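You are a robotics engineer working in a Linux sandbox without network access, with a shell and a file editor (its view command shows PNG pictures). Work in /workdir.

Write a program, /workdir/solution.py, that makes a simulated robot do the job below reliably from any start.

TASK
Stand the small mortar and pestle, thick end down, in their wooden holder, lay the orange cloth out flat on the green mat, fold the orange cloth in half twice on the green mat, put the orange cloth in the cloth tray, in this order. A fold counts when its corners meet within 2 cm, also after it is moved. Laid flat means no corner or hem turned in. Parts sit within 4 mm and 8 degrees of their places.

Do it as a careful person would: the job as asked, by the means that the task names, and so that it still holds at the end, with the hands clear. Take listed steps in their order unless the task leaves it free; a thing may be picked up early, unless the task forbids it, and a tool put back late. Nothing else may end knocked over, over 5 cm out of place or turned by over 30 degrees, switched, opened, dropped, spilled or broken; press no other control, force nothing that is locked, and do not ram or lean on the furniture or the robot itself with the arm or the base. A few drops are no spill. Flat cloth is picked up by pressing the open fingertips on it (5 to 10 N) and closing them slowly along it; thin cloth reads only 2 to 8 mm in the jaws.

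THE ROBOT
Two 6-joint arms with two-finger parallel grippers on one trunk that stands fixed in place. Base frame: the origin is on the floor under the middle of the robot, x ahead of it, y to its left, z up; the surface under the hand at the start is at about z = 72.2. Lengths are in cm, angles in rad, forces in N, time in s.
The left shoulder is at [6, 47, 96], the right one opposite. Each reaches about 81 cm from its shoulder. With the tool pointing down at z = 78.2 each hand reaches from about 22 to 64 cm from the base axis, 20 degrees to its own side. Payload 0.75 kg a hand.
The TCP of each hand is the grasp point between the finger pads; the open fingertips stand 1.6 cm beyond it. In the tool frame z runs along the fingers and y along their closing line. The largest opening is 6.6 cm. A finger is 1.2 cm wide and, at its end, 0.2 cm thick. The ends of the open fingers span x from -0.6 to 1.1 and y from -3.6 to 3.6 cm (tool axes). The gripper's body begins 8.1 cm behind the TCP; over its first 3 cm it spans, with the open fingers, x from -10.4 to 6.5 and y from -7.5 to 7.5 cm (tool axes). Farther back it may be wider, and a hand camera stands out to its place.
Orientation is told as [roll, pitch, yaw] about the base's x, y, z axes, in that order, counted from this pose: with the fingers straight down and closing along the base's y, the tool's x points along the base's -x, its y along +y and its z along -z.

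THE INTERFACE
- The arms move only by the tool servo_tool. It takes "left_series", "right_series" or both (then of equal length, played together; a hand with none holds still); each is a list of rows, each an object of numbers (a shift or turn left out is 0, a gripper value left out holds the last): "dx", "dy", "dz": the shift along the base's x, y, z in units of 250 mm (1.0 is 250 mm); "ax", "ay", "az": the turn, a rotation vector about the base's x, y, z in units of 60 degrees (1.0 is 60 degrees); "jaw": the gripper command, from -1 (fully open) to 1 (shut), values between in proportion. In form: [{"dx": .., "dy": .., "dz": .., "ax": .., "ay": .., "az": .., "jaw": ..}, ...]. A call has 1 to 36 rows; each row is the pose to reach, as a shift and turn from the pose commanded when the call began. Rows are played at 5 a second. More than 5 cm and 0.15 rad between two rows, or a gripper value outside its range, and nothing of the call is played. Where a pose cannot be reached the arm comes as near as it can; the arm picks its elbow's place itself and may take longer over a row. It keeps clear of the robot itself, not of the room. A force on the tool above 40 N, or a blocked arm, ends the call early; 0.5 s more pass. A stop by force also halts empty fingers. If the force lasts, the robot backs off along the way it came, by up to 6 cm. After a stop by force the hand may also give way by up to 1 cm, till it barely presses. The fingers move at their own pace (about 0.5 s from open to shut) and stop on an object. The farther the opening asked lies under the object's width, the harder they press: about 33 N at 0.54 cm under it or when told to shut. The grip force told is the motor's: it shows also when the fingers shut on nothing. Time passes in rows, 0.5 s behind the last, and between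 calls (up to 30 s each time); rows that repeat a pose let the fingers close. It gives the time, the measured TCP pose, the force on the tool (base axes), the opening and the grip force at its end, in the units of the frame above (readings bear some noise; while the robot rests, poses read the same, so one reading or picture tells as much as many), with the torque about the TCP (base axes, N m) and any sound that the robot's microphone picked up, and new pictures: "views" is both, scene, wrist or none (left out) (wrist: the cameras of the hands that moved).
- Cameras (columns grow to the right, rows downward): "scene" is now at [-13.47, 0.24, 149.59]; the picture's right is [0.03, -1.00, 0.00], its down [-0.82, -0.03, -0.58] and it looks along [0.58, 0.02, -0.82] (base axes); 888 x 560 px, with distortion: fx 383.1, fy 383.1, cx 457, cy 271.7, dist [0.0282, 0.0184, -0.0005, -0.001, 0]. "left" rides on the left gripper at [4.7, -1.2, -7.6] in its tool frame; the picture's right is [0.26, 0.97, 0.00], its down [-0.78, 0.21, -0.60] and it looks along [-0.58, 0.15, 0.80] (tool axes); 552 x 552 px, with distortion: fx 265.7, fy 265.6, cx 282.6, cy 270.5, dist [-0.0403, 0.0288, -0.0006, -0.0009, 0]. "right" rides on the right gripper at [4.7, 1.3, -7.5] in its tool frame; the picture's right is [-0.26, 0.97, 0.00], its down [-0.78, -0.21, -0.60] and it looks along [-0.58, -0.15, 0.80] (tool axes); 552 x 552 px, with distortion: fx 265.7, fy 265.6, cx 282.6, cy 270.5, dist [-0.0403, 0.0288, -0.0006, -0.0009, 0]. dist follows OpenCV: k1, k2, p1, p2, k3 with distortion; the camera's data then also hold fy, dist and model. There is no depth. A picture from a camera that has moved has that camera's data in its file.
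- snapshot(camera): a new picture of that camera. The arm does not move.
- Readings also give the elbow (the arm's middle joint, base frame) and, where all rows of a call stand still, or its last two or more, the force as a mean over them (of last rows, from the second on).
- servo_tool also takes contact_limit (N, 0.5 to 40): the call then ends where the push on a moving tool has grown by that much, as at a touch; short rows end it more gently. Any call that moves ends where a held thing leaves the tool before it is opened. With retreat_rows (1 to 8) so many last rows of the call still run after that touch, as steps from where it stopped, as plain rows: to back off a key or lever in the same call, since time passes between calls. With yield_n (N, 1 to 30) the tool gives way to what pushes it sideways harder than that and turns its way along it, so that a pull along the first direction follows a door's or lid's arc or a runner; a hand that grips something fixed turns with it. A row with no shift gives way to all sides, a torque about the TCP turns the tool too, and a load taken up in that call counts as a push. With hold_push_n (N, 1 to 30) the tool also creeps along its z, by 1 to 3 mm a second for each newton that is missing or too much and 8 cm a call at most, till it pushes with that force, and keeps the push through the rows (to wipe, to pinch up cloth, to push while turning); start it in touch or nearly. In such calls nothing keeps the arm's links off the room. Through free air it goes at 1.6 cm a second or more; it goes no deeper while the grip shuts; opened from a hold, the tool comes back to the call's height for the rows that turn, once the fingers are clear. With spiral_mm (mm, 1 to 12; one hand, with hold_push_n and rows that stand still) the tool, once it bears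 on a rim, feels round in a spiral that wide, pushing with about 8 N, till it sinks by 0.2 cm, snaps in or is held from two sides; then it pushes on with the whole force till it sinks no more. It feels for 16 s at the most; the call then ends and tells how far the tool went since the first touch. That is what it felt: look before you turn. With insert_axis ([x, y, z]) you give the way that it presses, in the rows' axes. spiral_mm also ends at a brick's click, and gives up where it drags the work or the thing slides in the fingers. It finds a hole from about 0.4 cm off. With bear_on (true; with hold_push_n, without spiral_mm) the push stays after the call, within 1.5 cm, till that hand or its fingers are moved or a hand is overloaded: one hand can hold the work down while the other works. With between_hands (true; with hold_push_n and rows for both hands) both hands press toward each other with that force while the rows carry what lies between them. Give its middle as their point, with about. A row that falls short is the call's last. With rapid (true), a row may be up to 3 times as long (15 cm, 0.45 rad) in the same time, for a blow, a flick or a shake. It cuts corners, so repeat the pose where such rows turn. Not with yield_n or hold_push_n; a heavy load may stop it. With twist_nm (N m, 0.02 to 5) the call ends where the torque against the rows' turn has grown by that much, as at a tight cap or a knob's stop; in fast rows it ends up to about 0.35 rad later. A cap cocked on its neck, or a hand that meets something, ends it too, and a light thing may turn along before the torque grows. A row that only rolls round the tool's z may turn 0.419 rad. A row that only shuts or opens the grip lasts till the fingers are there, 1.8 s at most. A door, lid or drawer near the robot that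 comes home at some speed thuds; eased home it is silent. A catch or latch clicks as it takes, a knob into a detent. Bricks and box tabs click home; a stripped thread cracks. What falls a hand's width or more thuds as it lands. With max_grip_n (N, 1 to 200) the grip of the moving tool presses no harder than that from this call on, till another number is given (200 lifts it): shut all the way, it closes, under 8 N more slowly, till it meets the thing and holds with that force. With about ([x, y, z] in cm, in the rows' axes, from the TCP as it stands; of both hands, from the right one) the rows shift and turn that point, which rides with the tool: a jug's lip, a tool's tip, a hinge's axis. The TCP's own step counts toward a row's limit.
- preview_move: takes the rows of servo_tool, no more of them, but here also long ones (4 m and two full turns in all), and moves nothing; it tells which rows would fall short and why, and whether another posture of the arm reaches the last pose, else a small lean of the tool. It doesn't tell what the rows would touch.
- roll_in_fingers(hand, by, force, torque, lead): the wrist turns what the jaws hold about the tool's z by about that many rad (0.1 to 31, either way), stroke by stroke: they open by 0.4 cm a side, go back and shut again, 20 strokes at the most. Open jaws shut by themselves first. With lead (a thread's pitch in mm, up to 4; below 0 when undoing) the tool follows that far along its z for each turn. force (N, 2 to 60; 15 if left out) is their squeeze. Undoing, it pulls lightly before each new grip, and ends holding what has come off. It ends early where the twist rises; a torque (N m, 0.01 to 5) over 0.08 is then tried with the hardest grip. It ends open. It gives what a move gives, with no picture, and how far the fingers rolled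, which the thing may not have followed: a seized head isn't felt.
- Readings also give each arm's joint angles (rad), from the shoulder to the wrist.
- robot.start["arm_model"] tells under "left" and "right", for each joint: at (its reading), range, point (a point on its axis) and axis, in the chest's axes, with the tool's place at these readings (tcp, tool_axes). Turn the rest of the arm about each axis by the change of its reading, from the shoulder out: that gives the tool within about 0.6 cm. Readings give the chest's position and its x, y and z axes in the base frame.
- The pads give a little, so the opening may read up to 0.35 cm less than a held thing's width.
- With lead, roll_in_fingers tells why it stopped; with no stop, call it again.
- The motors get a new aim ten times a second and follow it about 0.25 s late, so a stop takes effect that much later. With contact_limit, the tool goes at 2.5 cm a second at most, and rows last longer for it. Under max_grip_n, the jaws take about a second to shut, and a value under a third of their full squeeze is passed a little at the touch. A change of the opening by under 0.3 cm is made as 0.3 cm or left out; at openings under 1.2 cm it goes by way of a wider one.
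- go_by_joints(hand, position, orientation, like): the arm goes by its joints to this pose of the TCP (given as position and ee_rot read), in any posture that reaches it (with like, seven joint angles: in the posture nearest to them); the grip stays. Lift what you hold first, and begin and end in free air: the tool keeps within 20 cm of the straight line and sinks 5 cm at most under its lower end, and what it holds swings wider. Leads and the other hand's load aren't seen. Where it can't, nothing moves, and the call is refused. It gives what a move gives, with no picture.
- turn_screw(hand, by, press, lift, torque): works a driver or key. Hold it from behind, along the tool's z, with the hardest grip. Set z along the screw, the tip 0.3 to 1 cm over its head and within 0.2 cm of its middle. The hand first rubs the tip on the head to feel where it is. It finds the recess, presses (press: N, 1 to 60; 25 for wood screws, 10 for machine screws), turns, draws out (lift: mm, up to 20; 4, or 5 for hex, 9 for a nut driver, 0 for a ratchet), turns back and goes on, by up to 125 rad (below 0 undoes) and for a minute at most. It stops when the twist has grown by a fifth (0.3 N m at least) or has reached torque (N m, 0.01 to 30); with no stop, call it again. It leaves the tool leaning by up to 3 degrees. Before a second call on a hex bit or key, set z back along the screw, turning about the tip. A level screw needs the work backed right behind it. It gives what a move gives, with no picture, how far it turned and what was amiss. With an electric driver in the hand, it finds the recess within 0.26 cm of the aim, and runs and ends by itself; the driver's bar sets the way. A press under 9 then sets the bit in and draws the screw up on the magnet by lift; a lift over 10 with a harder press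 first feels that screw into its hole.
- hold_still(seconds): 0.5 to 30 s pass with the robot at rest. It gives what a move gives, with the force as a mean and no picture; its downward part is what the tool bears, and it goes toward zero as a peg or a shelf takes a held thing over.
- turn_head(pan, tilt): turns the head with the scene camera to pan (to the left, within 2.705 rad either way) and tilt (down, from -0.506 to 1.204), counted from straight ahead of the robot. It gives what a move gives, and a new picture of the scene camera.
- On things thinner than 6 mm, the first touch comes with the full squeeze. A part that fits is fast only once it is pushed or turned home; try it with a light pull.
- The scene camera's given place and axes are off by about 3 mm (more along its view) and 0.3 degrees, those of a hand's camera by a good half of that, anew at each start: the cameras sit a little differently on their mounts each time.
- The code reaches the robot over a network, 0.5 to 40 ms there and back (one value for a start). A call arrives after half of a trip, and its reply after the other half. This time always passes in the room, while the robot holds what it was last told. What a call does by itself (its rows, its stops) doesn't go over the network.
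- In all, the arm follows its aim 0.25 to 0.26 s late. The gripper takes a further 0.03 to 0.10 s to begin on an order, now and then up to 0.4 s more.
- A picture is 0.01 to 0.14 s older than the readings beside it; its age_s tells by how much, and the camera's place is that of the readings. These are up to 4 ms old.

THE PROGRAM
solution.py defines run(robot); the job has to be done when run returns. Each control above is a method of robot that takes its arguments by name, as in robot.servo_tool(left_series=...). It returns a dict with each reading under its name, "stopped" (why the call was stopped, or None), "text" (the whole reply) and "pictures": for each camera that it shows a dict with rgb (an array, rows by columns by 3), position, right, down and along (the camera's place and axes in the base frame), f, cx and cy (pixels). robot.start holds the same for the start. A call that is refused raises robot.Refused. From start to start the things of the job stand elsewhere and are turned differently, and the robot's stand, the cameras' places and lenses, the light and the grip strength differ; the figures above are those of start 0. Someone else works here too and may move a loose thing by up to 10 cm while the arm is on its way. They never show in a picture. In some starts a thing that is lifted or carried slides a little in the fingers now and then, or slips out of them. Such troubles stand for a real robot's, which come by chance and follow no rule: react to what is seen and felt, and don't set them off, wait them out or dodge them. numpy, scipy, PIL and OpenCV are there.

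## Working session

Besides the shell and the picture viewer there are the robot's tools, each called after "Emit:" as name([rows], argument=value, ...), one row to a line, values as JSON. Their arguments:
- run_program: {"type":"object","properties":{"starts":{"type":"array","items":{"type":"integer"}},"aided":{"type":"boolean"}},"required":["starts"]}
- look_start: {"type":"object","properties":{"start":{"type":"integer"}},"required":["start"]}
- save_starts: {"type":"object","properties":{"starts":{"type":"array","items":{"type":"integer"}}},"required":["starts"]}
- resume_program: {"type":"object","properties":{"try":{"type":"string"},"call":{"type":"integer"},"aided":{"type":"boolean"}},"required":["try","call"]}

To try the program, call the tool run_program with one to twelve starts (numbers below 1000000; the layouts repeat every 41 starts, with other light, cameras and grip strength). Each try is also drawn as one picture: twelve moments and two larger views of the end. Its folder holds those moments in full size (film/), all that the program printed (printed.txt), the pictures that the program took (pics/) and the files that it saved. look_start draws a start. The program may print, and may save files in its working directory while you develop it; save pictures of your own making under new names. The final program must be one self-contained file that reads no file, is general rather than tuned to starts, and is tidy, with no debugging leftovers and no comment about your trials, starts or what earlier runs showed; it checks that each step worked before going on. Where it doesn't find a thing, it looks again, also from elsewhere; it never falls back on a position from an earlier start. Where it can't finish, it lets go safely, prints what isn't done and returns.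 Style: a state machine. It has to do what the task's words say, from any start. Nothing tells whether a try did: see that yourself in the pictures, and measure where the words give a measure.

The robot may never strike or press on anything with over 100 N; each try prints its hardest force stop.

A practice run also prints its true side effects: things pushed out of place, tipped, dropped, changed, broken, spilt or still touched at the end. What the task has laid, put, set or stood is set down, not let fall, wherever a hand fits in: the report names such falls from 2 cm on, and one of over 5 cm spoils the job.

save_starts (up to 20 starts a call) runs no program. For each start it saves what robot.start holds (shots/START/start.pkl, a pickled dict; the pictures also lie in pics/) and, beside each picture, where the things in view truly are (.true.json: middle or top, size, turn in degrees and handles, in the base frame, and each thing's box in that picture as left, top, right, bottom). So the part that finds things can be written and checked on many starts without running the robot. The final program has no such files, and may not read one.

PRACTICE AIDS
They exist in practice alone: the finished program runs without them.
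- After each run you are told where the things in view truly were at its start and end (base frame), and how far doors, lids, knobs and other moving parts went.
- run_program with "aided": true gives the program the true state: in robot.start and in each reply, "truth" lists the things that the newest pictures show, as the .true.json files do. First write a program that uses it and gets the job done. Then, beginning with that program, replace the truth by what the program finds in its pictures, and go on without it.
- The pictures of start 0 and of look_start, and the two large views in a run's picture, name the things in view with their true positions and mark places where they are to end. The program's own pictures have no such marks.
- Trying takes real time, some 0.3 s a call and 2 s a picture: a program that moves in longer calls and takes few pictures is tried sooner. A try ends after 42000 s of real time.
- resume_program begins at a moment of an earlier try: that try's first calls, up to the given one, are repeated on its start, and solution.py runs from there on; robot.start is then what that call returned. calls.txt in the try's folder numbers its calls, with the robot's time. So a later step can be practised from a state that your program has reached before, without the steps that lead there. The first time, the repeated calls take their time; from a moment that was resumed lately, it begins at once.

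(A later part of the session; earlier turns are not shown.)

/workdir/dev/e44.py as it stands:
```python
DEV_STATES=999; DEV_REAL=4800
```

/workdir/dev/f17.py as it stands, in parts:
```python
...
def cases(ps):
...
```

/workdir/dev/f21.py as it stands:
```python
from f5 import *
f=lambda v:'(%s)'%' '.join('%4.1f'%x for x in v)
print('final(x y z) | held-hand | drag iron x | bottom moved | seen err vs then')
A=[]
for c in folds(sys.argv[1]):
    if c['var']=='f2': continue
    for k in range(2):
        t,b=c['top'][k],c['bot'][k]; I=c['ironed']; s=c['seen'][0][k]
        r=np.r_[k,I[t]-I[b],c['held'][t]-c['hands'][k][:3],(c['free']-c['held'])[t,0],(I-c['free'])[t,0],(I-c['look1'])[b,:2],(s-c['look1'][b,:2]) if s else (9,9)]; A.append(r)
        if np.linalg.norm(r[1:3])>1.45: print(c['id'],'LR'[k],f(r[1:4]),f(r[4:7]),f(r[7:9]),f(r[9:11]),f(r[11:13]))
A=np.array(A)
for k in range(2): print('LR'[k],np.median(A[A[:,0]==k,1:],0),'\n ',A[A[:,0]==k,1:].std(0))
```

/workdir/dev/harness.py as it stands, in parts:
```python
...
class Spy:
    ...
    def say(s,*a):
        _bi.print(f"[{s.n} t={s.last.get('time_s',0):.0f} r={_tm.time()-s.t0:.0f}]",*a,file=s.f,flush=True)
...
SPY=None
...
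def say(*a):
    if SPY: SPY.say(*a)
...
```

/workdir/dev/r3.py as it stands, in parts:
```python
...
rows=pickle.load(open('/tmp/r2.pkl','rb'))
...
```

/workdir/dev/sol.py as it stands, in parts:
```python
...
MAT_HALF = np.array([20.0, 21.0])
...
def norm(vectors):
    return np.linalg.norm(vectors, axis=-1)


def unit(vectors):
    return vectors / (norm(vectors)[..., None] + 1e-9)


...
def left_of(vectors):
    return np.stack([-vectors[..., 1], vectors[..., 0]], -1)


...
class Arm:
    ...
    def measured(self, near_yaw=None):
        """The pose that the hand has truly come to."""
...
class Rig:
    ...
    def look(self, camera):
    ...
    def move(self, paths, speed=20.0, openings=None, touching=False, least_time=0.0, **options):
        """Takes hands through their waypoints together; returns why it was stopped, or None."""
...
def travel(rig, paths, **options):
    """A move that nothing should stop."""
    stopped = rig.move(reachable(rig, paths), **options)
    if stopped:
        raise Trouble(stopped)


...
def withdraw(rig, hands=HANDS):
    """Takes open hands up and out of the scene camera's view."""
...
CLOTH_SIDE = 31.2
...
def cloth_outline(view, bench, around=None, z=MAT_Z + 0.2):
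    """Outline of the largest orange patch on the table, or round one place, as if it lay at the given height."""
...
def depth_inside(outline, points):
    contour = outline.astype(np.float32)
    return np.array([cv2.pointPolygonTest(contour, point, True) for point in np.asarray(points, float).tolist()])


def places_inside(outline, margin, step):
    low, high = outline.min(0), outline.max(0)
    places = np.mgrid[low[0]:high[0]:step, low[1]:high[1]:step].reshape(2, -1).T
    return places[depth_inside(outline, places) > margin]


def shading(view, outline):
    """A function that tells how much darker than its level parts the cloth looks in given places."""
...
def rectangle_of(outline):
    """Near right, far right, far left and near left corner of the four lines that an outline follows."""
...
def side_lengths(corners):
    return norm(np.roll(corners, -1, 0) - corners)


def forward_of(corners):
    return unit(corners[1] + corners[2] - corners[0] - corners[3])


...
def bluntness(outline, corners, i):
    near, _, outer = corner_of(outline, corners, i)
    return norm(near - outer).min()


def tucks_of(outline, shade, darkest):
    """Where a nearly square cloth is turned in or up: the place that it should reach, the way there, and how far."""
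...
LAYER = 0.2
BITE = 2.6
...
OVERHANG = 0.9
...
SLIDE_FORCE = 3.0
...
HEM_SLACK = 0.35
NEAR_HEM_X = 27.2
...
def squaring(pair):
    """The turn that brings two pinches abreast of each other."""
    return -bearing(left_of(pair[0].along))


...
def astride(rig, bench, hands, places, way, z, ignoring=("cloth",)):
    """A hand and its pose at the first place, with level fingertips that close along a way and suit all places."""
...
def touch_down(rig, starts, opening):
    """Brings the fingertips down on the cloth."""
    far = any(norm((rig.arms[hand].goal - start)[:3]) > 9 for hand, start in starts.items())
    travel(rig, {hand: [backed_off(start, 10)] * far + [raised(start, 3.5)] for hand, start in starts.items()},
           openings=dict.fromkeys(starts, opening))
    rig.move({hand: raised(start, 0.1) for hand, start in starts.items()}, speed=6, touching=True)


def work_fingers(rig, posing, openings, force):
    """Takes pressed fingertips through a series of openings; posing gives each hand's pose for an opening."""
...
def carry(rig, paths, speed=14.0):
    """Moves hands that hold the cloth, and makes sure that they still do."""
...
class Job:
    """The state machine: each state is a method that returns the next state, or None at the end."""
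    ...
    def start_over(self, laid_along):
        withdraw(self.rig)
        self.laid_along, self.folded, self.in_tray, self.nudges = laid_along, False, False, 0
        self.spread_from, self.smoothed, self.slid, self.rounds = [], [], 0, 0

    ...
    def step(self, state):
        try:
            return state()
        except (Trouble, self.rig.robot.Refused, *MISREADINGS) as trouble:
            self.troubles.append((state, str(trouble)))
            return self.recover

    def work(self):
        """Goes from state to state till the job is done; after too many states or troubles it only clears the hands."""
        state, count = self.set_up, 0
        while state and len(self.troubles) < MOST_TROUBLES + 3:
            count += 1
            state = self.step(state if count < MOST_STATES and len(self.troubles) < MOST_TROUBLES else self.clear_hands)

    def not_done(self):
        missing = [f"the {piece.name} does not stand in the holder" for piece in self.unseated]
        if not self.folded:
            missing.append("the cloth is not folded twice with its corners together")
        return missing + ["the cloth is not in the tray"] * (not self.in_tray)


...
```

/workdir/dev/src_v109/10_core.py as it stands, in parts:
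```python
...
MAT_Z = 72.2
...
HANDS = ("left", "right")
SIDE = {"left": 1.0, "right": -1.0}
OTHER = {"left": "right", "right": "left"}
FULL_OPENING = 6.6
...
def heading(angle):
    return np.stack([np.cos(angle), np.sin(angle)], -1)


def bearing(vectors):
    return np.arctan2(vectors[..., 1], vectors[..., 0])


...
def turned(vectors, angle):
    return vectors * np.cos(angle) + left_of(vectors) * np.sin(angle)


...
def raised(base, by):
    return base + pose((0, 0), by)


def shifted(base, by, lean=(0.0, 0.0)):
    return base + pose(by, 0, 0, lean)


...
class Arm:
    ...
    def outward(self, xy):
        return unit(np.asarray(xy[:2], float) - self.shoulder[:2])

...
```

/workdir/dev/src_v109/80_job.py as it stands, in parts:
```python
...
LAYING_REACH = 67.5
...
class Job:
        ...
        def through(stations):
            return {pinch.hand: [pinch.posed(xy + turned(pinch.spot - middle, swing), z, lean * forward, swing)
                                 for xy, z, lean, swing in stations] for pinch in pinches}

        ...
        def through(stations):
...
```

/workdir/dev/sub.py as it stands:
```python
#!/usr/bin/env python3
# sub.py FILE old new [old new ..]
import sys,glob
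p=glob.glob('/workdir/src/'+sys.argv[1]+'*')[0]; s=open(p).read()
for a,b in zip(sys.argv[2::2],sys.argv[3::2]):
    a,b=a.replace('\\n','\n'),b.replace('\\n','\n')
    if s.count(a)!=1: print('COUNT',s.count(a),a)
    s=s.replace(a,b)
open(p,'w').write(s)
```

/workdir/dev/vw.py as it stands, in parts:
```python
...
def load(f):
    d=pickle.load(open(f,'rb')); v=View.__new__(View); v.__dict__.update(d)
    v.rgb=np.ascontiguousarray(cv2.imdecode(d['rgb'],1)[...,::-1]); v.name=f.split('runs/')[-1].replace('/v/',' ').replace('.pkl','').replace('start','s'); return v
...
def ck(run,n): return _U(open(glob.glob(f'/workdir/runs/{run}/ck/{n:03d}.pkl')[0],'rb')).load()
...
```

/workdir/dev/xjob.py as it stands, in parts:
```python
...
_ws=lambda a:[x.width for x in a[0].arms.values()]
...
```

View /tmp/m.png

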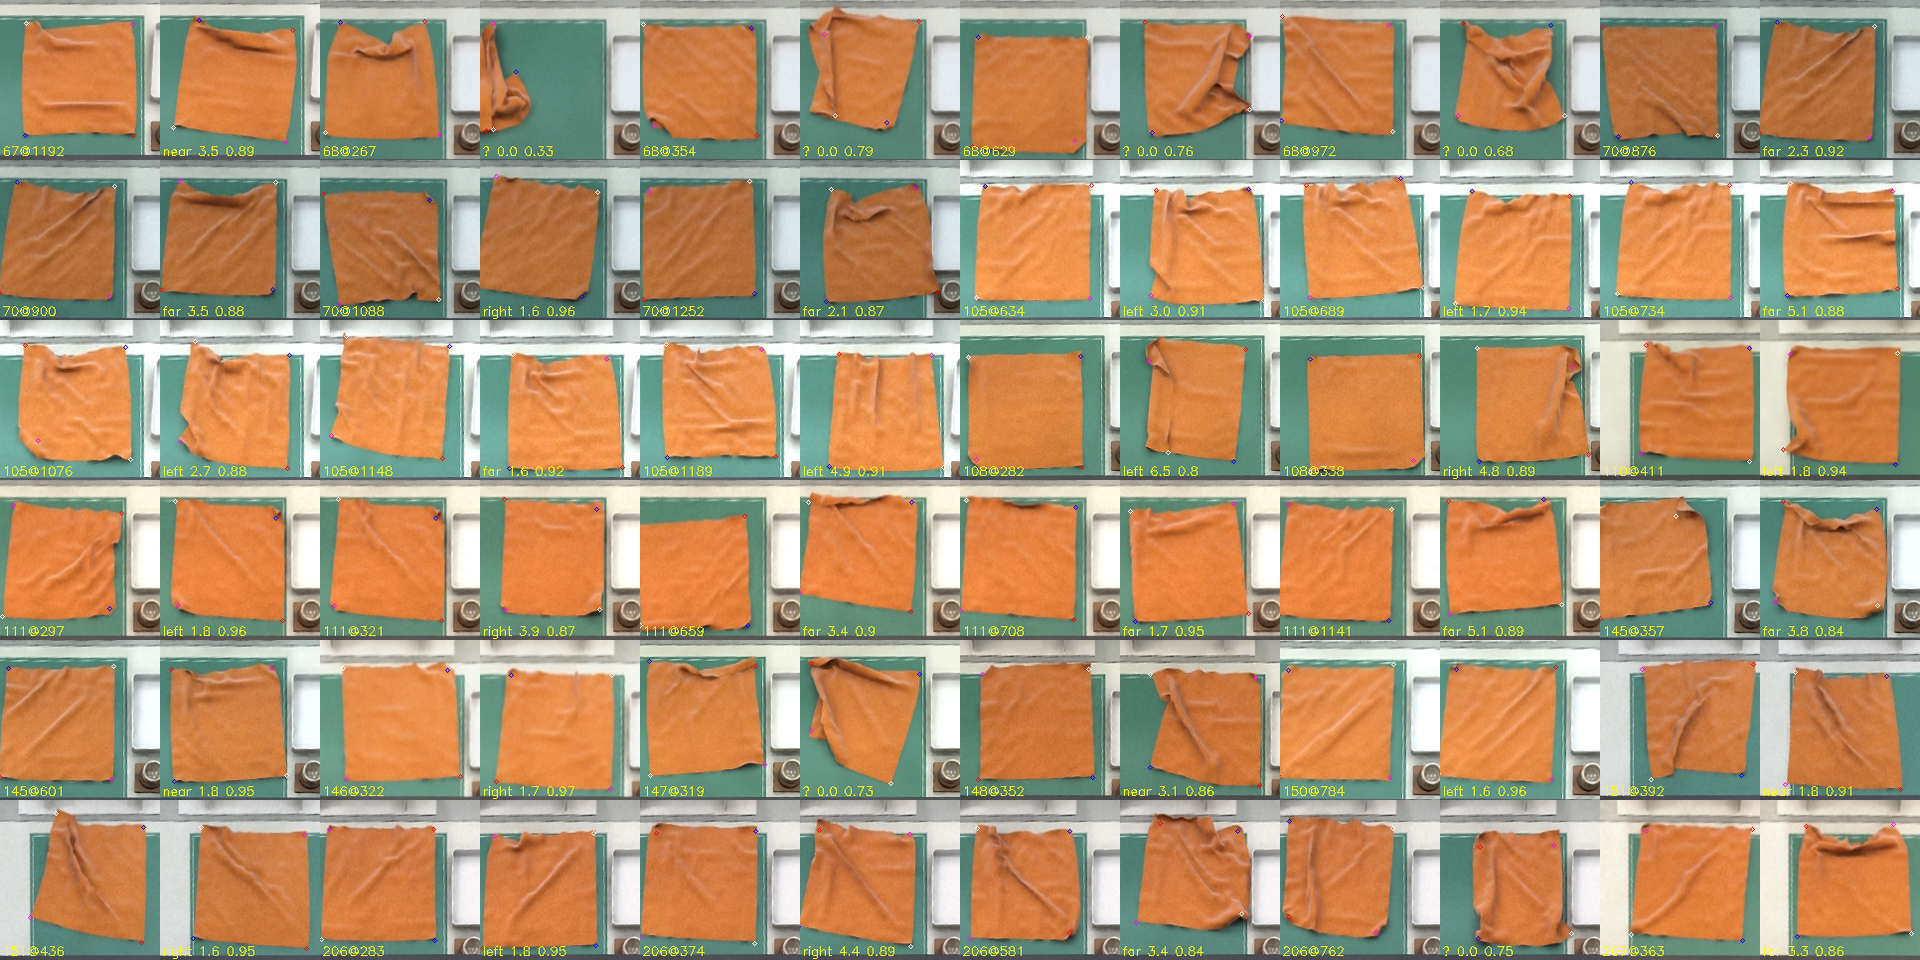

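```bash
cd /workdir/dev; cat > r11.py <<'E'
from r3 import *
import re
def trace(run):
    T={}
    for l in open(f'/workdir/runs/{run}/trace.txt'):
        T[int(l.split()[0])]={m[0]:(np.array(eval(m[1])),np.array(eval(m[2])),float(m[3])) for m in re.findall(r'\| (\w) (\[.*?\]) F(\[.*?\]) w(\S+)',l)}
    return T
R=[]
for run,seq in rows.items():
    if run<'094' or run[:3]=='096': continue
    T=trace(run)
    for a,b in zip(seq,seq[1:]):
        if not(a['share']>0.86 and set(a['acts'])=={'spread','lay_from_side'}): continue
        ns=[n for n in range(a['n']+1,b['n']+1) if len(T[n])==2 and all(0.02<x[2]<0.9 for x in T[n].values())]
        if not ns: continue
        job=ck(run,b['n'])[0]; P=job.pinches
        d=lambda n:norm(T[n]['l'][0]-T[n]['r'][0])
        R.append((d(ns[0])-d(ns[-1]),sum(norm(p.hem-p.tip) for p in P),max(norm(p.hem-p.tip) for p in P),norm(P[0].spot-P[1].spot),abs(squaring(P)),max(p.bite for p in P),norm(P[0].tip-P[1].tip),a['open'],b['open']))
R=np.array(R); print(len(R))
for j,name in enumerate(['closed by','inset sum','inset max','span','turn','bite','tips apart','open before']):
    q=np.percentile(R[:,j],[0,25,50,75,90,100]); print(name,'corr %.2f'%np.corrcoef(R[:,j],R[:,-1])[0,1],' '.join(f"[{a:.1f}-{b:.1f}] {R[(R[:,j]>=a)&(R[:,j]<=b),-1].mean():.3f}" for a,b in zip(q,q[1:])))
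A=np.c_[R[:,[0,2,4,6]],np.ones(len(R))]; print(np.linalg.lstsq(A,R[:,-1],rcond=None)[0]*100)
for t in (R[:,4]<0.6,R[:,4]>0.6): print(t.sum(),R[t].mean(0))
E
python3 r11.py
```

```text
161
closed by corr 0.05 [-1.1-0.2] 0.909 [0.2-0.4] 0.932 [0.4-0.7] 0.930 [0.7-0.8] 0.924 [0.8-1.7] 0.915
inset sum corr 0.09 [3.4-6.0] 0.898 [6.0-7.1] 0.935 [7.1-8.1] 0.946 [8.1-9.2] 0.908 [9.2-11.3] 0.921
inset max corr 0.09 [1.8-3.3] 0.898 [3.3-4.1] 0.935 [4.1-5.0] 0.947 [5.0-5.9] 0.915 [5.9-6.8] 0.911
span corr 0.20 [14.3-21.3] 0.901 [21.3-22.6] 0.925 [22.6-23.6] 0.942 [23.6-25.1] 0.943 [25.1-28.0] 0.911
turn corr 0.04 [0.0-0.0] 0.948 [0.0-0.1] 0.939 [0.1-0.1] 0.904 [0.1-0.2] 0.888 [0.2-1.6] 0.932
bite corr 0.06 [2.6-2.6] 0.923 [2.6-2.6] 0.923 [2.6-2.6] 0.923 [2.6-2.6] 0.923 [2.6-3.0] 0.923
tips apart corr 0.34 [22.3-28.4] 0.883 [28.4-29.5] 0.926 [29.5-30.5] 0.923 [30.5-31.3] 0.956 [31.3-32.0] 0.970
open before corr 0.19 [0.8-0.9] 0.904 [0.9-0.9] 0.917 [0.9-1.0] 0.927 [1.0-1.0] 0.926 [1.0-1.0] 0.960
[ 0.31  0.07  0.21  1.43 50.06]
153 [ 0.4   7.06  4.12 22.21  0.07  2.6  29.19  0.94  0.92]
8 [ 0.71  4.99  2.96 25.52  1.47  2.6  30.44  0.91  0.95]
```

```bash
cd /workdir; sed -n '1,/^class View/p' src/10_core.py | grep -A4 -E "^def (turned|shifted|pose|heading|raised)\b"; python3 dev/put.py 60 'def iron(' 'def press_tip(' <<'E'
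def iron(rig, bench, end, out, layers):
    """Holds the cloth down with one fingertip while the other smooths its top layer out to a place, if there is room."""
    first = 1.3
    hands = sorted(HANDS, key=lambda hand: -SIDE[hand] * end[1])
    for way in heading(bearing(out) + np.array([0.0, 0.35, -0.35, 0.7, -0.7])):
        middles = end - np.outer((FULL_OPENING - first / 2, FULL_OPENING / 2), way)
        hand, start = astride(rig, bench, hands, middles, way, MAT_Z + layers * LAYER)
        if hand:
            break
    else:
        return
    trailing = np.clip(0.5 - 0.9 * way @ rig.arms[hand].outward(end), 0.0, 1.05)

    def posed(opening):
        gone = (opening - first) / 2 + min(opening - first, trailing)
        return shifted(start, gone * way, way * 0.1 * layers / max(opening, 2.0))

    withdraw(rig, [OTHER[hand]])
    touch_down(rig, {hand: posed(first)}, first)
    work_fingers(rig, {hand: posed}, np.linspace(first, FULL_OPENING, 10), SLIDE_FORCE)
    travel(rig, {hand: raised(rig.arms[hand].goal, 3.5)})


E
python3 dev/sub.py 80 'iron(self.rig, self.bench, corners[i] - 7 * way, way, 2)' 'iron(self.rig, self.bench, corners[i] - 0.4 * way, way, 2)' '            behind = max(2 * depth + 2.0, 6.0)\n            for back in np.linspace(behind, 6.0, 1 + int(np.ceil((behind - 6.4) / 3.5))):\n                iron(self.rig, self.bench, end - back * way, way, 1)' '            behind = max(2 * depth - 4.0, 0.0)\n            for back in np.linspace(behind, 0.0, 1 + int(np.ceil((behind - 0.4) / 3.5))):\n                iron(self.rig, self.bench, end + (0.6 - back) * way, way, 1)'
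dev/b dev/e44.py; cd dev; cat > r12.py <<'E'
from r3 import *
C=Counter(); cases=[]
for run,seq in rows.items():
    if run<'102': continue
    for a,b in zip(seq,seq[1:]):
        if a['acts']!=['smooth']: continue
        job=ck(run,b['n'])[0]; rig,bench=job.rig,job.bench
        fs=[f for k in range(a['n'],b['n']+1) for f in glob.glob(f'/workdir/runs/{run}/v/{k:03d}_scene.pkl')]
        v=load(fs[-1]); o=cloth_outline(v,bench); c=rectangle_of(o)
        try: tucks=tucks_of(o,shading(v,o),0.21)
        except Exception: continue
        for place,out,depth in tucks:
            i=[i for i in range(4) if np.allclose(place,c[i])]; end=place+0.6*out
            hands=sorted(HANDS,key=lambda h:-SIDE[h]*end[1])
            for sw in (0,.35,-.35,.7,-.7):
                way=turned(out,sw); hand,start=astride(rig,bench,hands,end-np.outer((5.95,3.3),way),way,MAT_Z+LAYER)
                if hand: break
            name=['NR','FR','FL','NL'][i[0]] if i else 'hem '+['far','left','near','right'][int(round(bearing(out)/1.5708))%4]
            C[name,abs(sw) if hand else 9]+=1
            if hand is None: cases.append((run,a['n'],name,end,out,c[:,0].min(),bench.mat[0]))
for k in sorted(C): print(k,C[k])
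for x in cases: print(*x)
E
python3 r12.py
```

```text
def heading(angle):
    return np.stack([np.cos(angle), np.sin(angle)], -1)


def bearing(vectors):
--
def turned(vectors, angle):
    return vectors * np.cos(angle) + left_of(vectors) * np.sin(angle)


def wrap(angle, period=2 * np.pi):
--
def pose(xy, z, yaw=0.0, lean=(0.0, 0.0)):
    """Place of the point between the fingertips, yaw, and the way the fingers lean from straight down."""
    return np.array([xy[0], xy[1], z, yaw, lean[0], lean[1]], float)


def raised(base, by):
    return base + pose((0, 0), by)


def shifted(base, by, lean=(0.0, 0.0)):
    return base + pose(by, 0, 0, lean)


def backed_off(base, by):
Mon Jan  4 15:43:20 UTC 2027
('FL', 0) 55
('FL', 9) 4
('FR', 0) 42
('FR', 0.35) 1
('FR', 9) 6
('NL', 0) 53
('NR', 0) 37
('hem far', 0) 32
('hem far', 0.35) 25
('hem far', 0.7) 6
('hem far', 9) 29
('hem left', 0) 76
('hem left', 9) 1
('hem near', 0) 109
('hem right', 0) 31
('hem right', 0.35) 2
('hem right', 9) 13
102_start61 348 FL [60.96 11.4 ] [0.77 0.64] 27.366296036905233 36.81004968072108
102_start63 1123 hem far [60.   -0.97] [1.   0.05] 26.82336732657617 41.40979098537772
102_start66 568 FR [ 60.07 -15.18] [ 0.74 -0.67] 27.45716412773354 36.63306283072883
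102_start66 1489 FL [60.39 14.91] [0.75 0.66] 26.614841774725484 36.63306283072883
102_start66 1489 hem far [60.05  6.  ] [ 1.   -0.06] 26.614841774725484 36.63306283072883
102_start66 1501 FL [60.37 14.94] [0.75 0.66] 26.701228356885448 36.63306283072883
102_start66 1501 hem far [60.07  6.14] [ 1.   -0.05] 26.701228356885448 36.63306283072883
102_start67 1218 hem far [59.11  0.22] [1.   0.03] 26.719258409602734 41.81665086672056
102_start68 239 hem far [59.36 -0.44] [1.   0.06] 27.66962481448655 40.6696504036998
102_start70 920 hem far [60.43 -2.4 ] [ 1.   -0.07] 28.305056452277984 41.20457439721842
102_start70 970 hem far [60.47 -1.69] [ 1.   -0.08] 27.723604461635308 41.20457439721842
102_start70 1282 hem far [60.96 -1.06] [1.   0.01] 27.252679988317713 41.20457439721842
102_start70 1290 hem far [60.97 -1.11] [1.   0.02] 27.252133050869674 41.20457439721842
103_start105 368 FR [ 60.15 -14.41] [ 0.75 -0.66] 26.78921228050708 36.40909275561911
103_start105 508 hem right [ 35.07 -15.71] [ 0.01 -1.  ] 26.465617062165048 36.40909275561911
103_start105 508 hem right [ 42.1  -16.45] [ 0.01 -1.  ] 26.465617062165048 36.40909275561911
103_start105 508 hem right [ 49.12 -17.19] [ 0.01 -1.  ] 26.465617062165048 36.40909275561911
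103_start105 541 hem right [ 29.44 -16.12] [ 0.07 -1.  ] 27.362732402057926 36.40909275561911
103_start105 541 hem right [ 36.46 -16.31] [ 0.07 -1.  ] 27.362732402057926 36.40909275561911
103_start105 541 hem right [ 43.49 -16.5 ] [ 0.07 -1.  ] 27.362732402057926 36.40909275561911
103_start105 541 hem right [ 50.51 -16.7 ] [ 0.07 -1.  ] 27.362732402057926 36.40909275561911
103_start105 569 hem right [ 36.61 -15.63] [-0. -1.] 27.306707069703975 36.40909275561911
103_start105 569 hem right [ 43.44 -16.02] [-0. -1.] 27.306707069703975 36.40909275561911
103_start105 569 hem right [ 50.28 -16.41] [-0. -1.] 27.306707069703975 36.40909275561911
103_start105 760 hem far [ 61.5  -13.93] [ 0.99 -0.14] 28.211435293634874 36.40909275561911
103_start105 760 hem far [61.14 -7.1 ] [ 0.99 -0.14] 28.211435293634874 36.40909275561911
103_start105 760 hem far [60.78 -0.27] [ 0.99 -0.14] 28.211435293634874 36.40909275561911
103_start105 760 hem far [60.43  6.55] [ 0.99 -0.14] 28.211435293634874 36.40909275561911
103_start105 1209 hem right [ 36.3  -17.39] [ 0.18 -0.98] 27.777755404020326 36.40909275561911
103_start105 1209 hem right [ 43.23 -17.39] [ 0.18 -0.98] 27.777755404020326 36.40909275561911
103_start105 1209 hem right [ 50.15 -17.39] [ 0.18 -0.98] 27.777755404020326 36.40909275561911
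103_start111 700 hem far [59.78 -1.79] [ 1.   -0.09] 27.43923979224956 41.18048900414646
103_start111 706 hem far [59.89 -1.84] [ 0.99 -0.11] 27.445386985877278 41.18048900414646
103_start111 1167 hem far [59.68 -0.8 ] [ 1.   -0.08] 27.428125904115237 41.18048900414646
103_start142 335 hem far [59.61 -0.05] [ 1. -0.] 27.59664963480313 40.61450891321367
103_start142 346 hem far [59.68 -0.29] [1.   0.01] 27.462191704308303 40.61450891321367
109_start145 355 hem far [62.8  -4.27] [1.   0.06] 27.484294052742257 41.3471116443755
109_start145 355 hem far [61.94  2.56] [1.   0.06] 27.484294052742257 41.3471116443755
109_start146 278 FR [ 59.94 -14.6 ] [ 0.74 -0.67] 26.98996829679252 36.4116437421943
109_start146 286 FR [ 59.94 -14.6 ] [ 0.74 -0.67] 26.988939063022265 36.4116437421943
109_start146 314 FR [ 59.84 -15.43] [ 0.74 -0.67] 26.716748180899888 36.4116437421943
109_start147 291 hem far [62.18  0.  ] [0.99 0.14] 27.60724445251922 41.53940228937899
109_start147 313 hem far [62.18 -1.34] [ 1.   -0.06] 28.193428068739507 41.53940228937899
109_start148 317 hem far [59.28  0.9 ] [1.   0.02] 27.483777128611376 36.68377708621066
109_start148 342 FR [ 60.4 -14.2] [ 0.74 -0.67] 27.291613369274085 36.68377708621066
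109_start151 319 hem far [ 63.08 -10.89] [0.93 0.36] 27.679721206083844 37.08315579491393
109_start151 319 hem far [61.79 -3.63] [0.93 0.36] 27.679721206083844 37.08315579491393
109_start206 742 hem left [60.66 22.31] [0.07 1.  ] 26.881699376184628 36.89995697577737
109_start207 355 FL [60.17 10.94] [0.76 0.64] 27.012660219950227 36.481252004917025
109_start207 392 hem far [ 60.82 -16.63] [1.   0.05] 27.93697813424609 36.481252004917025
109_start207 392 hem far [ 60.56 -10.02] [1.   0.05] 27.93697813424609 36.481252004917025
109_start207 392 hem far [60.3  -3.42] [1.   0.05] 27.93697813424609 36.481252004917025
109_start207 392 hem far [60.04  3.18] [1.   0.05] 27.93697813424609 36.481252004917025
```

```bash
cd /workdir; python3 dev/put.py 60 'def iron(' 'def press_tip(' <<'E'
def plan_stroke(rig, bench, end, out, layers):
    """A hand, its first pose and its way for a stroke out to a place, or None if there is no room for it."""
    hands = sorted(HANDS, key=lambda hand: -SIDE[hand] * end[1])
    for way in heading(bearing(out) + np.array([0.0, 0.35, -0.35, 0.7, -0.7])):
        middles = end - np.outer((FULL_OPENING - STROKE_OPENING / 2, FULL_OPENING / 2), way)
        hand, start = astride(rig, bench, hands, middles, way, MAT_Z + layers * LAYER)
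        if hand:
            return hand, start, way
    return None


def iron(rig, bench, end, out, layers):
    """Holds the cloth down with one fingertip while the other smooths its top layer out to a place."""
    stroke = plan_stroke(rig, bench, end, out, layers)
    if stroke is None:
        return
    hand, start, way = stroke
    trailing = np.clip(0.5 - 0.9 * way @ rig.arms[hand].outward(end), 0.0, 1.05)

    def posed(opening):
        wider = opening - STROKE_OPENING
        return shifted(start, (wider / 2 + min(wider, trailing)) * way, way * 0.1 * layers / max(opening, 2.0))

    withdraw(rig, [OTHER[hand]])
    touch_down(rig, {hand: posed(STROKE_OPENING)}, STROKE_OPENING)
    work_fingers(rig, {hand: posed}, np.linspace(STROKE_OPENING, FULL_OPENING, 10), SLIDE_FORCE)
    travel(rig, {hand: raised(shifted(rig.arms[hand].goal, -trailing * way), 3.5)})


E
python3 dev/sub.py 60 'HEM_SLACK = 0.35\n' 'HEM_SLACK = 0.35\nSTROKE_OPENING = 1.3\n' 'def take_both_layers(' 'def draw_taut(rig, pinches):\n    """Takes the hands apart step by step till the cloth that hangs between them holds them back."""\n    def part(by):\n        rig.move({pinch.hand: shifted(rig.arms[pinch.hand].goal, -by * SIDE[pinch.hand] * across) for pinch in pinches},\n                 touching=True)\n        for pinch in pinches:\n            pinch.hem = pinch.hem - by * pinch.along\n        return sum(SIDE[hand] * (arm.measured() - arm.goal)[:2] @ across for hand, arm in rig.arms.items())\n\n    across = -left_of(AHEAD)\n    free = part(HEM_SLACK)\n    for _ in range(10):\n        held_back = part(0.6) - free\n        if held_back > 0.5 or norm(pinches[0].spot - pinches[1].spot) > CLOTH_SIDE:\n            break\n    part(-held_back / 2 - 0.15)\n\n\ndef take_both_layers('
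python3 dev/put.py 60 'def draw_taut(' 'def take_both_layers(' <<'E'
def draw_taut(rig, pinches):
    """Takes the hands, which are abreast, apart step by step till the cloth between them holds them back."""
    def part(by):
        rig.move({hand: shifted(arm.goal, (0, by * SIDE[hand])) for hand, arm in rig.arms.items()}, touching=True)
        for pinch in pinches:
            pinch.hem = pinch.hem - by * pinch.along
        return sum(SIDE[hand] * (arm.goal - arm.measured())[1] for hand, arm in rig.arms.items())

    free = part(HEM_SLACK)
    for _ in range(10):
        held_back = part(0.6) - free
        if held_back > 0.5 or norm(pinches[0].spot - pinches[1].spot) > CLOTH_SIDE:
            break
    part(-held_back / 2 - 0.15)


E
python3 dev/put.py 80 '        half_width = norm(pinches[1].spot - middle)' '        carry(rig, through(laying(end_x)))' <<'E'
        half_width = max(norm(pinches[1].spot - middle), 13.0)
        lane = max(np.clip(-12, bench.mat[1] - 15, bench.mat[1] - 11) + half_width, 9 - half_width)
        centre = np.array([36.0, lane])
        start = np.array([max(21.0, bench.mat[0] - MAT_HALF[0] + 1), lane])
        carry(rig, through([(middle + share * (centre - middle), 80 + 26 * share ** 0.7, 0, share * angle)
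                            for share in (0.1, 0.4, 0.7, 1.0)]))
        draw_taut(rig, pinches)
        across = 47 + abs(lane) - norm(pinches[1].spot - middle)
        end_x = min(bench.mat[0] + MAT_HALF[0], NEAR_HEM_X + CLOTH_SIDE) - OVERHANG - 0.5
        end_x = min(end_x, 6 + np.sqrt(LAYING_REACH ** 2 - across ** 2) - BITE - 1.4)
E
python3 dev/put.py 80 '    def smooth(self):' '            beyond = corners[:, 0].min() - near' <<'E'
    def smooth(self):
        """Strokes the corners and hems that are turned in outward, with the cloth where the hands have room."""
        rig, bench = self.rig, self.bench
        self.smoothed.append(self.turned_in)
        for near in (NEAR_HEM_X, NEAR_HEM_X - 2.3)[int(bench.mat[0] < 39):]:
            if not all(plan_stroke(rig, bench, end + 0.6 * way, way, 1) for end, way, _ in self.tucks):
                self.line_up(near, self.lane(), (0.9, 1.2))
        for end, way, depth in self.tucks:
            behind = max(2 * depth - 4.0, 0.0)
            for back in np.linspace(behind, 0.0, 1 + int(np.ceil((behind - 0.4) / 3.5))):
                iron(rig, bench, end + (0.6 - back) * way, way, 1)
        return self.judge_cloth

    def line_up(self, near, lane, leeway):
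        """Slides the flat or once folded cloth till it runs ahead along a lane, from about this near on."""
        for more in (0.0, 0.0, 0.3, 0.7):
            corners = rectangle_of(self.outline)
            middle, lengths, angle = corners.mean(0), side_lengths(corners), -bearing(forward_of(corners))
            if lengths[0] < 0.7 * lengths[1]:
                angle += np.pi / 2
E
python3 dev/sub.py 80 'if -nearer - more < beyond < leeway + more and' 'if -leeway[0] - more < beyond < leeway[1] + more and' 'self.line_up(4.0)' 'self.line_up(NEAR_HEM_X, self.lane(), (0.9, 4.0))' 'self.line_up(1.3)' 'self.line_up(NEAR_END_X + np.clip(self.bench.mat[0] - 38, 0, 1), 0.0, (0.5, 1.3))' '        stuck = len(self.spread_from) > 2 and self.open_share < min(NEARLY_OPEN, self.spread_from[-2] + 0.05)\n        return self.spread if self.laid_along.any() and len(self.spread_from) < 8 and not stuck else self.draw_out' '        spreads = len(self.spread_from)\n        stuck = spreads > 2 and self.open_share < min(0.5 + 0.03 * spreads, self.spread_from[-2] + 0.05)\n        return self.spread if self.laid_along.any() and not stuck else self.draw_out' '            sides = [(0.1 * norm(corners[[i - 1, i]] - worst).min(), corners[[i - 1, i]], insets[[i - 1, i]])\n                     for i in range(4)]' '            shunning = 0.1 if self.rounds % 2 else -0.1\n            sides = [(-shunning * min(norm(corners[ends] - worst).min(), 20), corners[ends], insets[ends])\n                     for ends in ([i - 1, i] for i in range(4))]'
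python3 dev/put.py 50 'def tucks_of(' 'def tip_near(' <<'E'
def tucks_of(outline, shade, darkest):
    """Where a nearly square cloth is turned in or up: the place that it should reach, the way there, and how far."""
    corners = rectangle_of(outline)
    lengths, middle = side_lengths(corners), corners.mean(0)
    places = places_inside(outline, 0.5, 0.25)
    dark = places[(shade(places) > darkest) & (depth_inside(outline, places) < 4)]
    tucks = []
    for i, (corner, depth) in enumerate(zip(corners, depth_inside(outline, corners))):
        near = norm(dark - corner) < 7
        if depth < -1.2 or near.sum() > 6 or bluntness(outline, corners, i) > 0.9:
            tucks.append((corner, unit(corner - middle), max(1.5, -depth)))
        dark = dark[~near]
    ways = unit(np.roll(corners, -1, 0) - corners)
    shares = np.linspace(0.05, 0.95, 5)
    hems = [corners[i] + np.outer(shares * lengths[i], ways[i]) for i in range(4)]
    insets = np.arange(0.5, 4, 0.25)[:, None, None]
    unevenness = [shade(hems[i] + insets * left_of(ways[i])).std(0).sum() for i in range(4)]
    for i in np.argsort(unevenness)[::-1]:
        missing = CLOTH_SIDE - np.interp(shares, (0, 1), lengths[[i - 1, i - 3]])
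        if missing.max() > 1.4:
            out = -left_of(ways[i])
            return [(place + short * out, out, short) for place, short in zip(hems[i], missing) if short > 0.8] + tucks
    return tucks + [(place, -left_of(way), 1.5) for hem, way in zip(hems, ways) for place in hem[1:-1]
                    if np.sum(norm(dark - place) < 4) > 15]


E
python3 dev/names.py; sed -n '/def sides_to_take/,/def line_up/p' src/80_job.py; cat dev/e34.py dev/e37.py dev/e44.py dev/xjob.py | cut -c1-220
```

```text
lines 2397 over 125: 0
    def sides_to_take(self):
        """Ends of the sides to hang the cloth from, the most promising first, and how far from them to take hold."""
        if self.open_share > NEARLY_OPEN:
            corners, tucks = rectangle_of(self.outline), self.tucks
            worst = max(tucks, key=lambda tuck: tuck[2])[0] if tucks else corners.mean(0)
            insets = np.clip(1.2 - 1.4 * depth_inside(self.outline, corners), 1.9, 5.5)
            shunning = 0.1 if self.rounds % 2 else -0.1
            sides = [(-shunning * min(norm(corners[ends] - worst).min(), 20), corners[ends], insets[ends])
                     for ends in ([i - 1, i] for i in range(4))]
        else:
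            sides = []
            for doubt, ends, angles in likely_hems(self.outline, self.shade):
                leading = left_of(unit(ends[0] - ends[1])) @ self.laid_along
                sides.append((doubt + 2 * max(0.0, leading - 0.4), ends, inset_at(angles)))
        sides.sort(key=lambda side: side[0] + 0.01 * side[1][:, 0].mean() + self.dice.uniform(0, 0.1))
        return [side[1:] for side in sides[:5]]

    def spread(self):
        """Takes the cloth by both ends of a side."""
        rig, bench = self.rig, self.bench
        for ends, insets in self.sides_to_take():
            plans = (side_pinches(rig, bench, ends, 1, insets + more) for more in product((0, 2.3), repeat=2))
            self.pinches = next(filter(None, plans), None)
            if self.pinches:
                self.spread_from.append(self.open_share)
                self.smoothed, self.slid = [], 0
                take_hems(rig, bench, self.pinches)
                return self.lay_from_side
            if self.slid < (self.open_share > 0.62) + (self.open_share > NEARLY_OPEN):
                self.slid += 1
                middle, angle = self.outline.mean(0), wrap(-np.pi / 2 - bearing(ends[1] - ends[0]))
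                goal = (NEAR_HEM_X + 1, self.lane()) - turned(ends.mean(0) - middle, angle)
                slide(rig, bench, self.outline, middle, goal, angle)
                self.see_cloth()
                self.laid_along = turned(self.laid_along, angle)
                return self.spread
        return self.draw_out

    def lay_from_side(self):
        """Hangs the cloth from both hands and lays it ahead on the mat; one that turns out short is laid nearer."""
        rig, bench, pinches = self.rig, self.bench, self.pinches
        angle = squaring(pinches)
        middle = (pinches[0].spot + pinches[1].spot) / 2
        forward = np.sign(turned(pinches[0].out, angle)[0])
        for pinch in pinches:
            pinch.lean = max(pinch.lean, 0.05)

        def through(stations):
            return {pinch.hand: [pinch.posed(xy + turned(pinch.spot - middle, swing), z, lean * forward, swing)
                                 for xy, z, lean, swing in stations] for pinch in pinches}

        def laying(end_x):
            return [(start + (gone, 0), MAT_Z + 1.1 + left, 0.008 * gone, angle)
                    for gone, left in laying_curve(end_x - start[0], 30.5)]

        half_width = max(norm(pinches[1].spot - middle), 13.0)
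        lane = max(np.clip(-12, bench.mat[1] - 15, bench.mat[1] - 11) + half_width, 9 - half_width)
        centre = np.array([36.0, lane])
        start = np.array([max(21.0, bench.mat[0] - MAT_HALF[0] + 1), lane])
        carry(rig, through([(middle + share * (centre - middle), 80 + 26 * share ** 0.7, 0, share * angle)
                            for share in (0.1, 0.4, 0.7, 1.0)]))
        draw_taut(rig, pinches)
        across = 47 + abs(lane) - norm(pinches[1].spot - middle)
        end_x = min(bench.mat[0] + MAT_HALF[0], NEAR_HEM_X + CLOTH_SIDE) - OVERHANG - 0.5
        end_x = min(end_x, 6 + np.sqrt(LAYING_REACH ** 2 - across ** 2) - BITE - 1.4)
        carry(rig, through(laying(end_x)))
        outline = cloth_outline(rig.look("scene"), bench)
        spare = 0.0 if outline is None else min(outline[:, 0].min() - NEAR_HEM_X - 1, 14.0)
        if spare > 3:
            carry(rig, through(laying(end_x)[::-2]), speed=18)
            carry(rig, through(laying(end_x - spare)))
        drop_hems(rig, HANDS, AHEAD)
        self.laid_along = AHEAD
        return self.judge_cloth

    def smooth(self):
        """Strokes the corners and hems that are turned in outward, with the cloth where the hands have room."""
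        rig, bench = self.rig, self.bench
        self.smoothed.append(self.turned_in)
        for near in (NEAR_HEM_X, NEAR_HEM_X - 2.3)[int(bench.mat[0] < 39):]:
            if not all(plan_stroke(rig, bench, end + 0.6 * way, way, 1) for end, way, _ in self.tucks):
                self.line_up(near, self.lane(), (0.9, 1.2))
        for end, way, depth in self.tucks:
            behind = max(2 * depth - 4.0, 0.0)
            for back in np.linspace(behind, 0.0, 1 + int(np.ceil((behind - 0.4) / 3.5))):
                iron(rig, bench, end + (0.6 - back) * way, way, 1)
        return self.judge_cloth

    def line_up(self, near, lane, leeway):
DEV_STATES=int(_os.environ.get('N',62)); DEV_REAL=3300
def _step(self,state):
    checkpoint((self,state.__name__),state.__name__)
    SPY.states=SPY.__dict__.get('states',0)+1
    if state.__name__ in('draw_out','spread','find_piece') and (SPY.states>DEV_STATES or _tm.time()-SPY.t0>DEV_REAL): say('CUT'); return None
    try: return state()
    except (Trouble,SPY.Refused,*MISREADINGS) as e:
        say('TROUBLE',type(e).__name__,e,'@',' '.join(f.name for f in _tb.extract_tb(e.__traceback__) if f.name not in('g','_step'))); self.troubles.append((state,str(e))); self.rig.look('scene')
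        return self.recover
Job.step=_step
def drive(job,state):
    while state: state=job.step(state)
def main(robot):
    job=Job(robot); job.work(); say('NOTDONE',job.not_done())
def tc(tag): say('TC',tag,ctruth(SPY) and ctruth(SPY)[0])
_fold=Job.fold; _so=slip_out; _tn=tip_near; _fg=Job.iron_corners
def _fold2(self,pinches,ahead):
    say('VAR','f%d'%pinches[0].layers); SPY.seen=[]; _fold(self,pinches,ahead)
def tip_near(*a):
    r=_tn(*a)
    if len(a)>3 and a[3]==6.0:
        SPY.seen.append(r)
        if len(SPY.seen)==2: say('SEEN',_short(SPY.seen)); tc('look1')
    return r
def slip_out(rig,way):
    tc('look2'); tc('held'); say('HANDS',_short([a.measured() for a in rig.arms.values()]))
    _so(rig,way); tc('free')
def _fg2(self,*w):
    r=_fg(self,*w); tc('ironed'); return r
Job.fold=_fold2; Job.iron_corners=_fg2
_watch('gauge_holds',lambda a:('OVER',[round(float(p.overhang),2) for p in a[2]])); _watch('gauge_layers'); _watch('edge_depths'); _watch('take_pleat')
DEV_STATES=999; DEV_REAL=4800
import functools as _ft
def _short(x):
    if isinstance(x,np.ndarray): return x.round(2).ravel().tolist() if x.size<13 else f'<{len(x)}>'
    if isinstance(x,(list,tuple)): return [_short(y) for y in x] if len(x)<9 else '..'
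    if isinstance(x,Piece): return x.name
    if isinstance(x,dict): return {_short(k):_short(y) for k,y in x.items()}
    if isinstance(x,(float,np.floating)): return round(float(x),2)
    if isinstance(x,Pinch): return ('P',x.hand[0],_short(x.spot),_short(x.out),_short(x.lean),x.facing)
    if isinstance(x,(Rig,Bench,View,Job)): return ''
    return getattr(x,'__name__',x)
def _watch(name,after=None):
    f=globals()[name]
    def g(*a,**k):
        r=f(*a,**k); say(' ',name,*[_short(x) for x in a if not isinstance(x,dict)],'->',_short(r),after(a) if after else ''); return r
    globals()[name]=g
_ws=lambda a:[x.width for x in a[0].arms.values()]
def _rel(rig,hand):
    t=ctruth(SPY)
    if not t: return None
    m=rig.arms[hand].measured(); d=np.array(t[0])-m[:3]; i=np.argmin(norm(d))
    return (int(i),(d[i]@tool_axes(m)).round(1).tolist()) if norm(d[i])<8 else None
_rels=lambda a:[(h[0],a[0].arms[h].width,_rel(a[0],h)) for h in a[1]]
_watch('tip_near'); _watch('slip_out',lambda a:ctruth(SPY)); _watch('left_behind'); _watch('twirl'); _watch('iron'); _watch('slide'); _watch('take_hems'); _watch('carry',_rels)
_watch('work_fingers',lambda a:(_rels(a),[round(p.__self__.bite,2) for p in a[1].values() if hasattr(p,'__self__')]))
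_see=Job.see_cloth
def _see2(self,*a,**k):
    o=_see(self,*a,**k); m=''
    try: c=rectangle_of(o); m=_short([side_lengths(c),depth_inside(o,c)])
    except Exception: pass
    say('LOOK',round(area_of(o)),m,ctruth(SPY)); return o
Job.see_cloth=_see2
_watch('tucks_of')
def probe(rig):
    for n in (8,3,200):
        rig.grip(dict.fromkeys(HANDS,0.0),steps=4,max_grip_n=n); say('probe',n,_ws([rig]))
def pairs(c):
    c=np.array(c); o=np.argsort(c[:,2],kind='stable'); out=[]
    for i in o:
        j=next(j for j in o if norm(c[i]-c[j])<9)
        if j!=i: out.append((int(i),int(j),*(c[i]-c[j]).round(1).tolist()))
    return out,round(float(max(norm(a-b) for a in c for b in c if norm(a-b)<9)),1)
def _see3(self,*a):
    o=_see2(self,*a); t=ctruth(SPY)
    if t and t[1]<0.6 and t[2]<75.5: say('PAIRS',*pairs(t[0]))
    return o
Job.see_cloth=_see3
_watch('layer_ends'); _watch('corner_gap',lambda a:ctruth(SPY) and pairs(ctruth(SPY)[0])); _watch('corner_turned_in',lambda a:ctruth(SPY))
```

```bash
cd /workdir; python3 dev/sub.py 80 '        for near in (NEAR_HEM_X, NEAR_HEM_X - 2.3)[int(bench.mat[0] < 39):]:\n            if not all(plan_stroke(rig, bench, end + 0.6 * way, way, 1) for end, way, _ in self.tucks):\n                self.line_up(near, self.lane(), (0.9, 1.2))' '        if not all(plan_stroke(rig, bench, end + 0.6 * way, way, 1) for end, way, _ in self.tucks):\n            self.line_up(NEAR_HEM_X - 2.2, self.lane(), (1.5, 1.0))'
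python3 dev/sub.py 60 'rig.move({hand: shifted(arm.goal, (0, by * SIDE[hand])) for hand, arm in rig.arms.items()}, touching=True)' 'travel(rig, {hand: shifted(arm.goal, (0, by * SIDE[hand])) for hand, arm in rig.arms.items()}, touching=True)'
cat dev/e43.py; cat dev/build.sh; cat dev/seq2.py; cd dev; python3 f21.py '109*' | tail -45
```

```text
DEV_STATES=999; DEV_REAL=7200
def main(robot):
    job=Job(robot); job.work(); say('NOTDONE',job.not_done())
    for _ in range(3):
        if _tm.time()-SPY.t0<DEV_REAL-1800 and job.in_tray:
            job.refolds=0; job.start_over(np.zeros(2)); state=job.judge_cloth
            while state and len(job.troubles)<20: state=job.step(state)
#!/bin/bash
# build.sh [experiment files...]: development solution.py
cd /workdir; cat src/*.py dev/harness.py "$@" > solution.py; cat src/*.py > dev/sol.py; python3 -m py_compile solution.py; date
import sys,glob,re
for d in sorted(glob.glob('/workdir/runs/'+sys.argv[1])):
    out=[];st='';k=0
    for l in open(d+'/log.txt'):
        n=re.match(r'\[(\d+) t=(\d+) r=(\d+)\]',l)
        if not n: continue
        if m:=re.search(r'checkpoint (\w+)',l):
            st=m[1]
            if st.startswith('lay_'): k+=1
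            if st=='fold_once': out.append(f'{k}x F1'); k=0
            if st=='fold_again': out.append(f'F2@{n[1]}')
            if st=='put_in_tray': out.append('T')
            if st=='clear_hands': out.append(f'END(t{n[2]})')
        elif m:=re.search(r'corner_gap.*-> ([\d.]+) (?:.*, ([\d.]+)\))?',l): out.append(f'{float(m[1]):.1f}'+(f'/{m[2]}' if st!='check_strip' and m[2] else ''))
        elif m:=re.search(r'TROUBLE \w+ (.*) @ (\w+)',l): out.append(f'!{n[1]} '+m[1].replace('the ','').replace('cloth ','')[:26]+':'+m[2][:9]+'!')
        elif st=='fold_again' and (m:=re.search(r'edge_depths.*-> \[([\d.]+)',l)): out.append(f'h{float(m[1]):.1f}')
        elif 'CUT' in l: out.append(f'{k}x CUT')
    print(d.split('start')[-1],f'r={n[3]}:',' '.join(out)[:900])
final(x y z) | held-hand | drag iron x | bottom moved | seen err vs then
144@282 R ( 0.5  1.4  0.6) ( 2.0 -1.2  1.4) ( 1.6 -0.1) (-0.3  0.2) (-0.2  0.4)
145@659 R ( 2.0  1.1 -0.8) ( 0.7 -1.3  0.5) ( 3.6  0.1) (-0.2 -0.1) (-0.0 -0.3)
145@740 R (-1.7  0.0  0.9) ( 0.2 -0.9 -0.1) ( 0.7  0.0) (-0.2  0.1) (-0.3 -0.1)
L [ 0.1 -0.4  0.2  0.6  1.1  0.8  1.1  0.   0.2 -0.   0.3  0.1] 
  [0.5 0.4 0.4 0.6 0.4 0.5 0.6 0.3 0.5 0.1 0.6 0.4]
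R [-0.1  0.1  0.2  0.6 -1.2  0.6  1.2  0.  -0.2  0.2  0.1 -0.1] 
  [0.8 0.6 0.5 0.6 0.6 0.5 0.8 0.2 0.2 0.2 0.5 0.3]
```

```bash
cd /workdir/dev; cat g15.py; python3 g15.py '109*' 2>&1 | tail -40
```

```text
from g4 import *
S=[];P=[]
for r in ('101*','102*'):
  for g in gaps(r):
    if not g['seen'] or (g['st']=='check_packet' and g['i']==1): continue
    v=load(g['f']); b=ck(*g['ck'])[0].bench; c=g['corners']; i=g['i']
    try: e=layer_ends(v,b,c,i)
    except Trouble: continue
    cov=[g['cov']-0.5*(r=='101*')*unit(c[i]-c[[i-1,i-3]]).sum(0)] if g['cov'] else []
    (S if g['st']=='check_strip' else P if g['st']=='check_packet' else []).append((corner_gap(e,cov),planar(v,g) if g['st']=='check_strip' else g['true']))
for A in (S,P):
    A=np.array(A); print(len(A))
    for t in (1.4,1.5,1.6,1.7,1.8,1.9,2.0): print(t,(A[:,0]<t).sum(),np.sort(A[A[:,0]<t,1])[-7:].round(1))
233
1.4 158 [1.1 1.2 1.2 1.2 1.3 1.6 1.6]
1.5 172 [1.2 1.2 1.2 1.2 1.3 1.6 1.6]
1.6 179 [1.2 1.3 1.3 1.3 1.5 1.6 1.6]
1.7 184 [1.3 1.3 1.3 1.5 1.5 1.6 1.6]
1.8 191 [1.3 1.3 1.5 1.5 1.5 1.6 1.6]
1.9 198 [1.5 1.5 1.6 1.6 1.6 1.8 2. ]
2.0 202 [1.6 1.6 1.6 1.7 1.8 1.9 2. ]
67
1.4 29 [1.5 1.5 1.5 1.7 1.8 2.3 2.5]
1.5 34 [1.5 1.5 1.7 1.8 1.8 2.3 2.5]
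1.6 40 [1.7 1.7 1.8 1.8 2.2 2.3 2.5]
1.7 45 [1.8 1.9 1.9 2.2 2.3 2.3 2.5]
1.8 47 [1.9 1.9 2.  2.2 2.3 2.3 2.5]
1.9 49 [1.9 1.9 2.  2.2 2.3 2.3 2.5]
2.0 50 [1.9 1.9 2.  2.2 2.3 2.3 2.5]
```

```bash
cd /workdir; cat > dev/e49.py <<'E'
DEV_STATES=999; DEV_REAL=3600
_dt=draw_taut; _trv=travel
def draw_taut(rig,pinches):
    global travel
    steps=[]
    def travel(*a,**k):
        _trv(*a,**k); A=rig.arms
        steps.append((round(float(sum(SIDE[h]*(x.goal-x.measured())[1] for h,x in A.items())),2),round(float(A['right'].force[1]-A['left'].force[1])/2)))
    span=float(norm(pinches[0].spot-pinches[1].spot))
    try: _dt(rig,pinches)
    finally: travel=_trv; say('TAUT %.1f %.1f'%(span,norm(pinches[0].spot-pinches[1].spot)),steps,_ws([rig]))
    rig.look('scene')
def main(robot):
    job=Job(robot); job.work(); say('NOTDONE',job.not_done())
    if _tm.time()-SPY.t0<DEV_REAL-900 and job.in_tray:
        job.refolds=0; job.start_over(np.zeros(2)); state=job.judge_cloth
        while state and state!=job.centre_on_mat and len(job.troubles)<20: state=job.step(state)
E
dev/b dev/e49.py
```

```text
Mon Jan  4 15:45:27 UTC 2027
```

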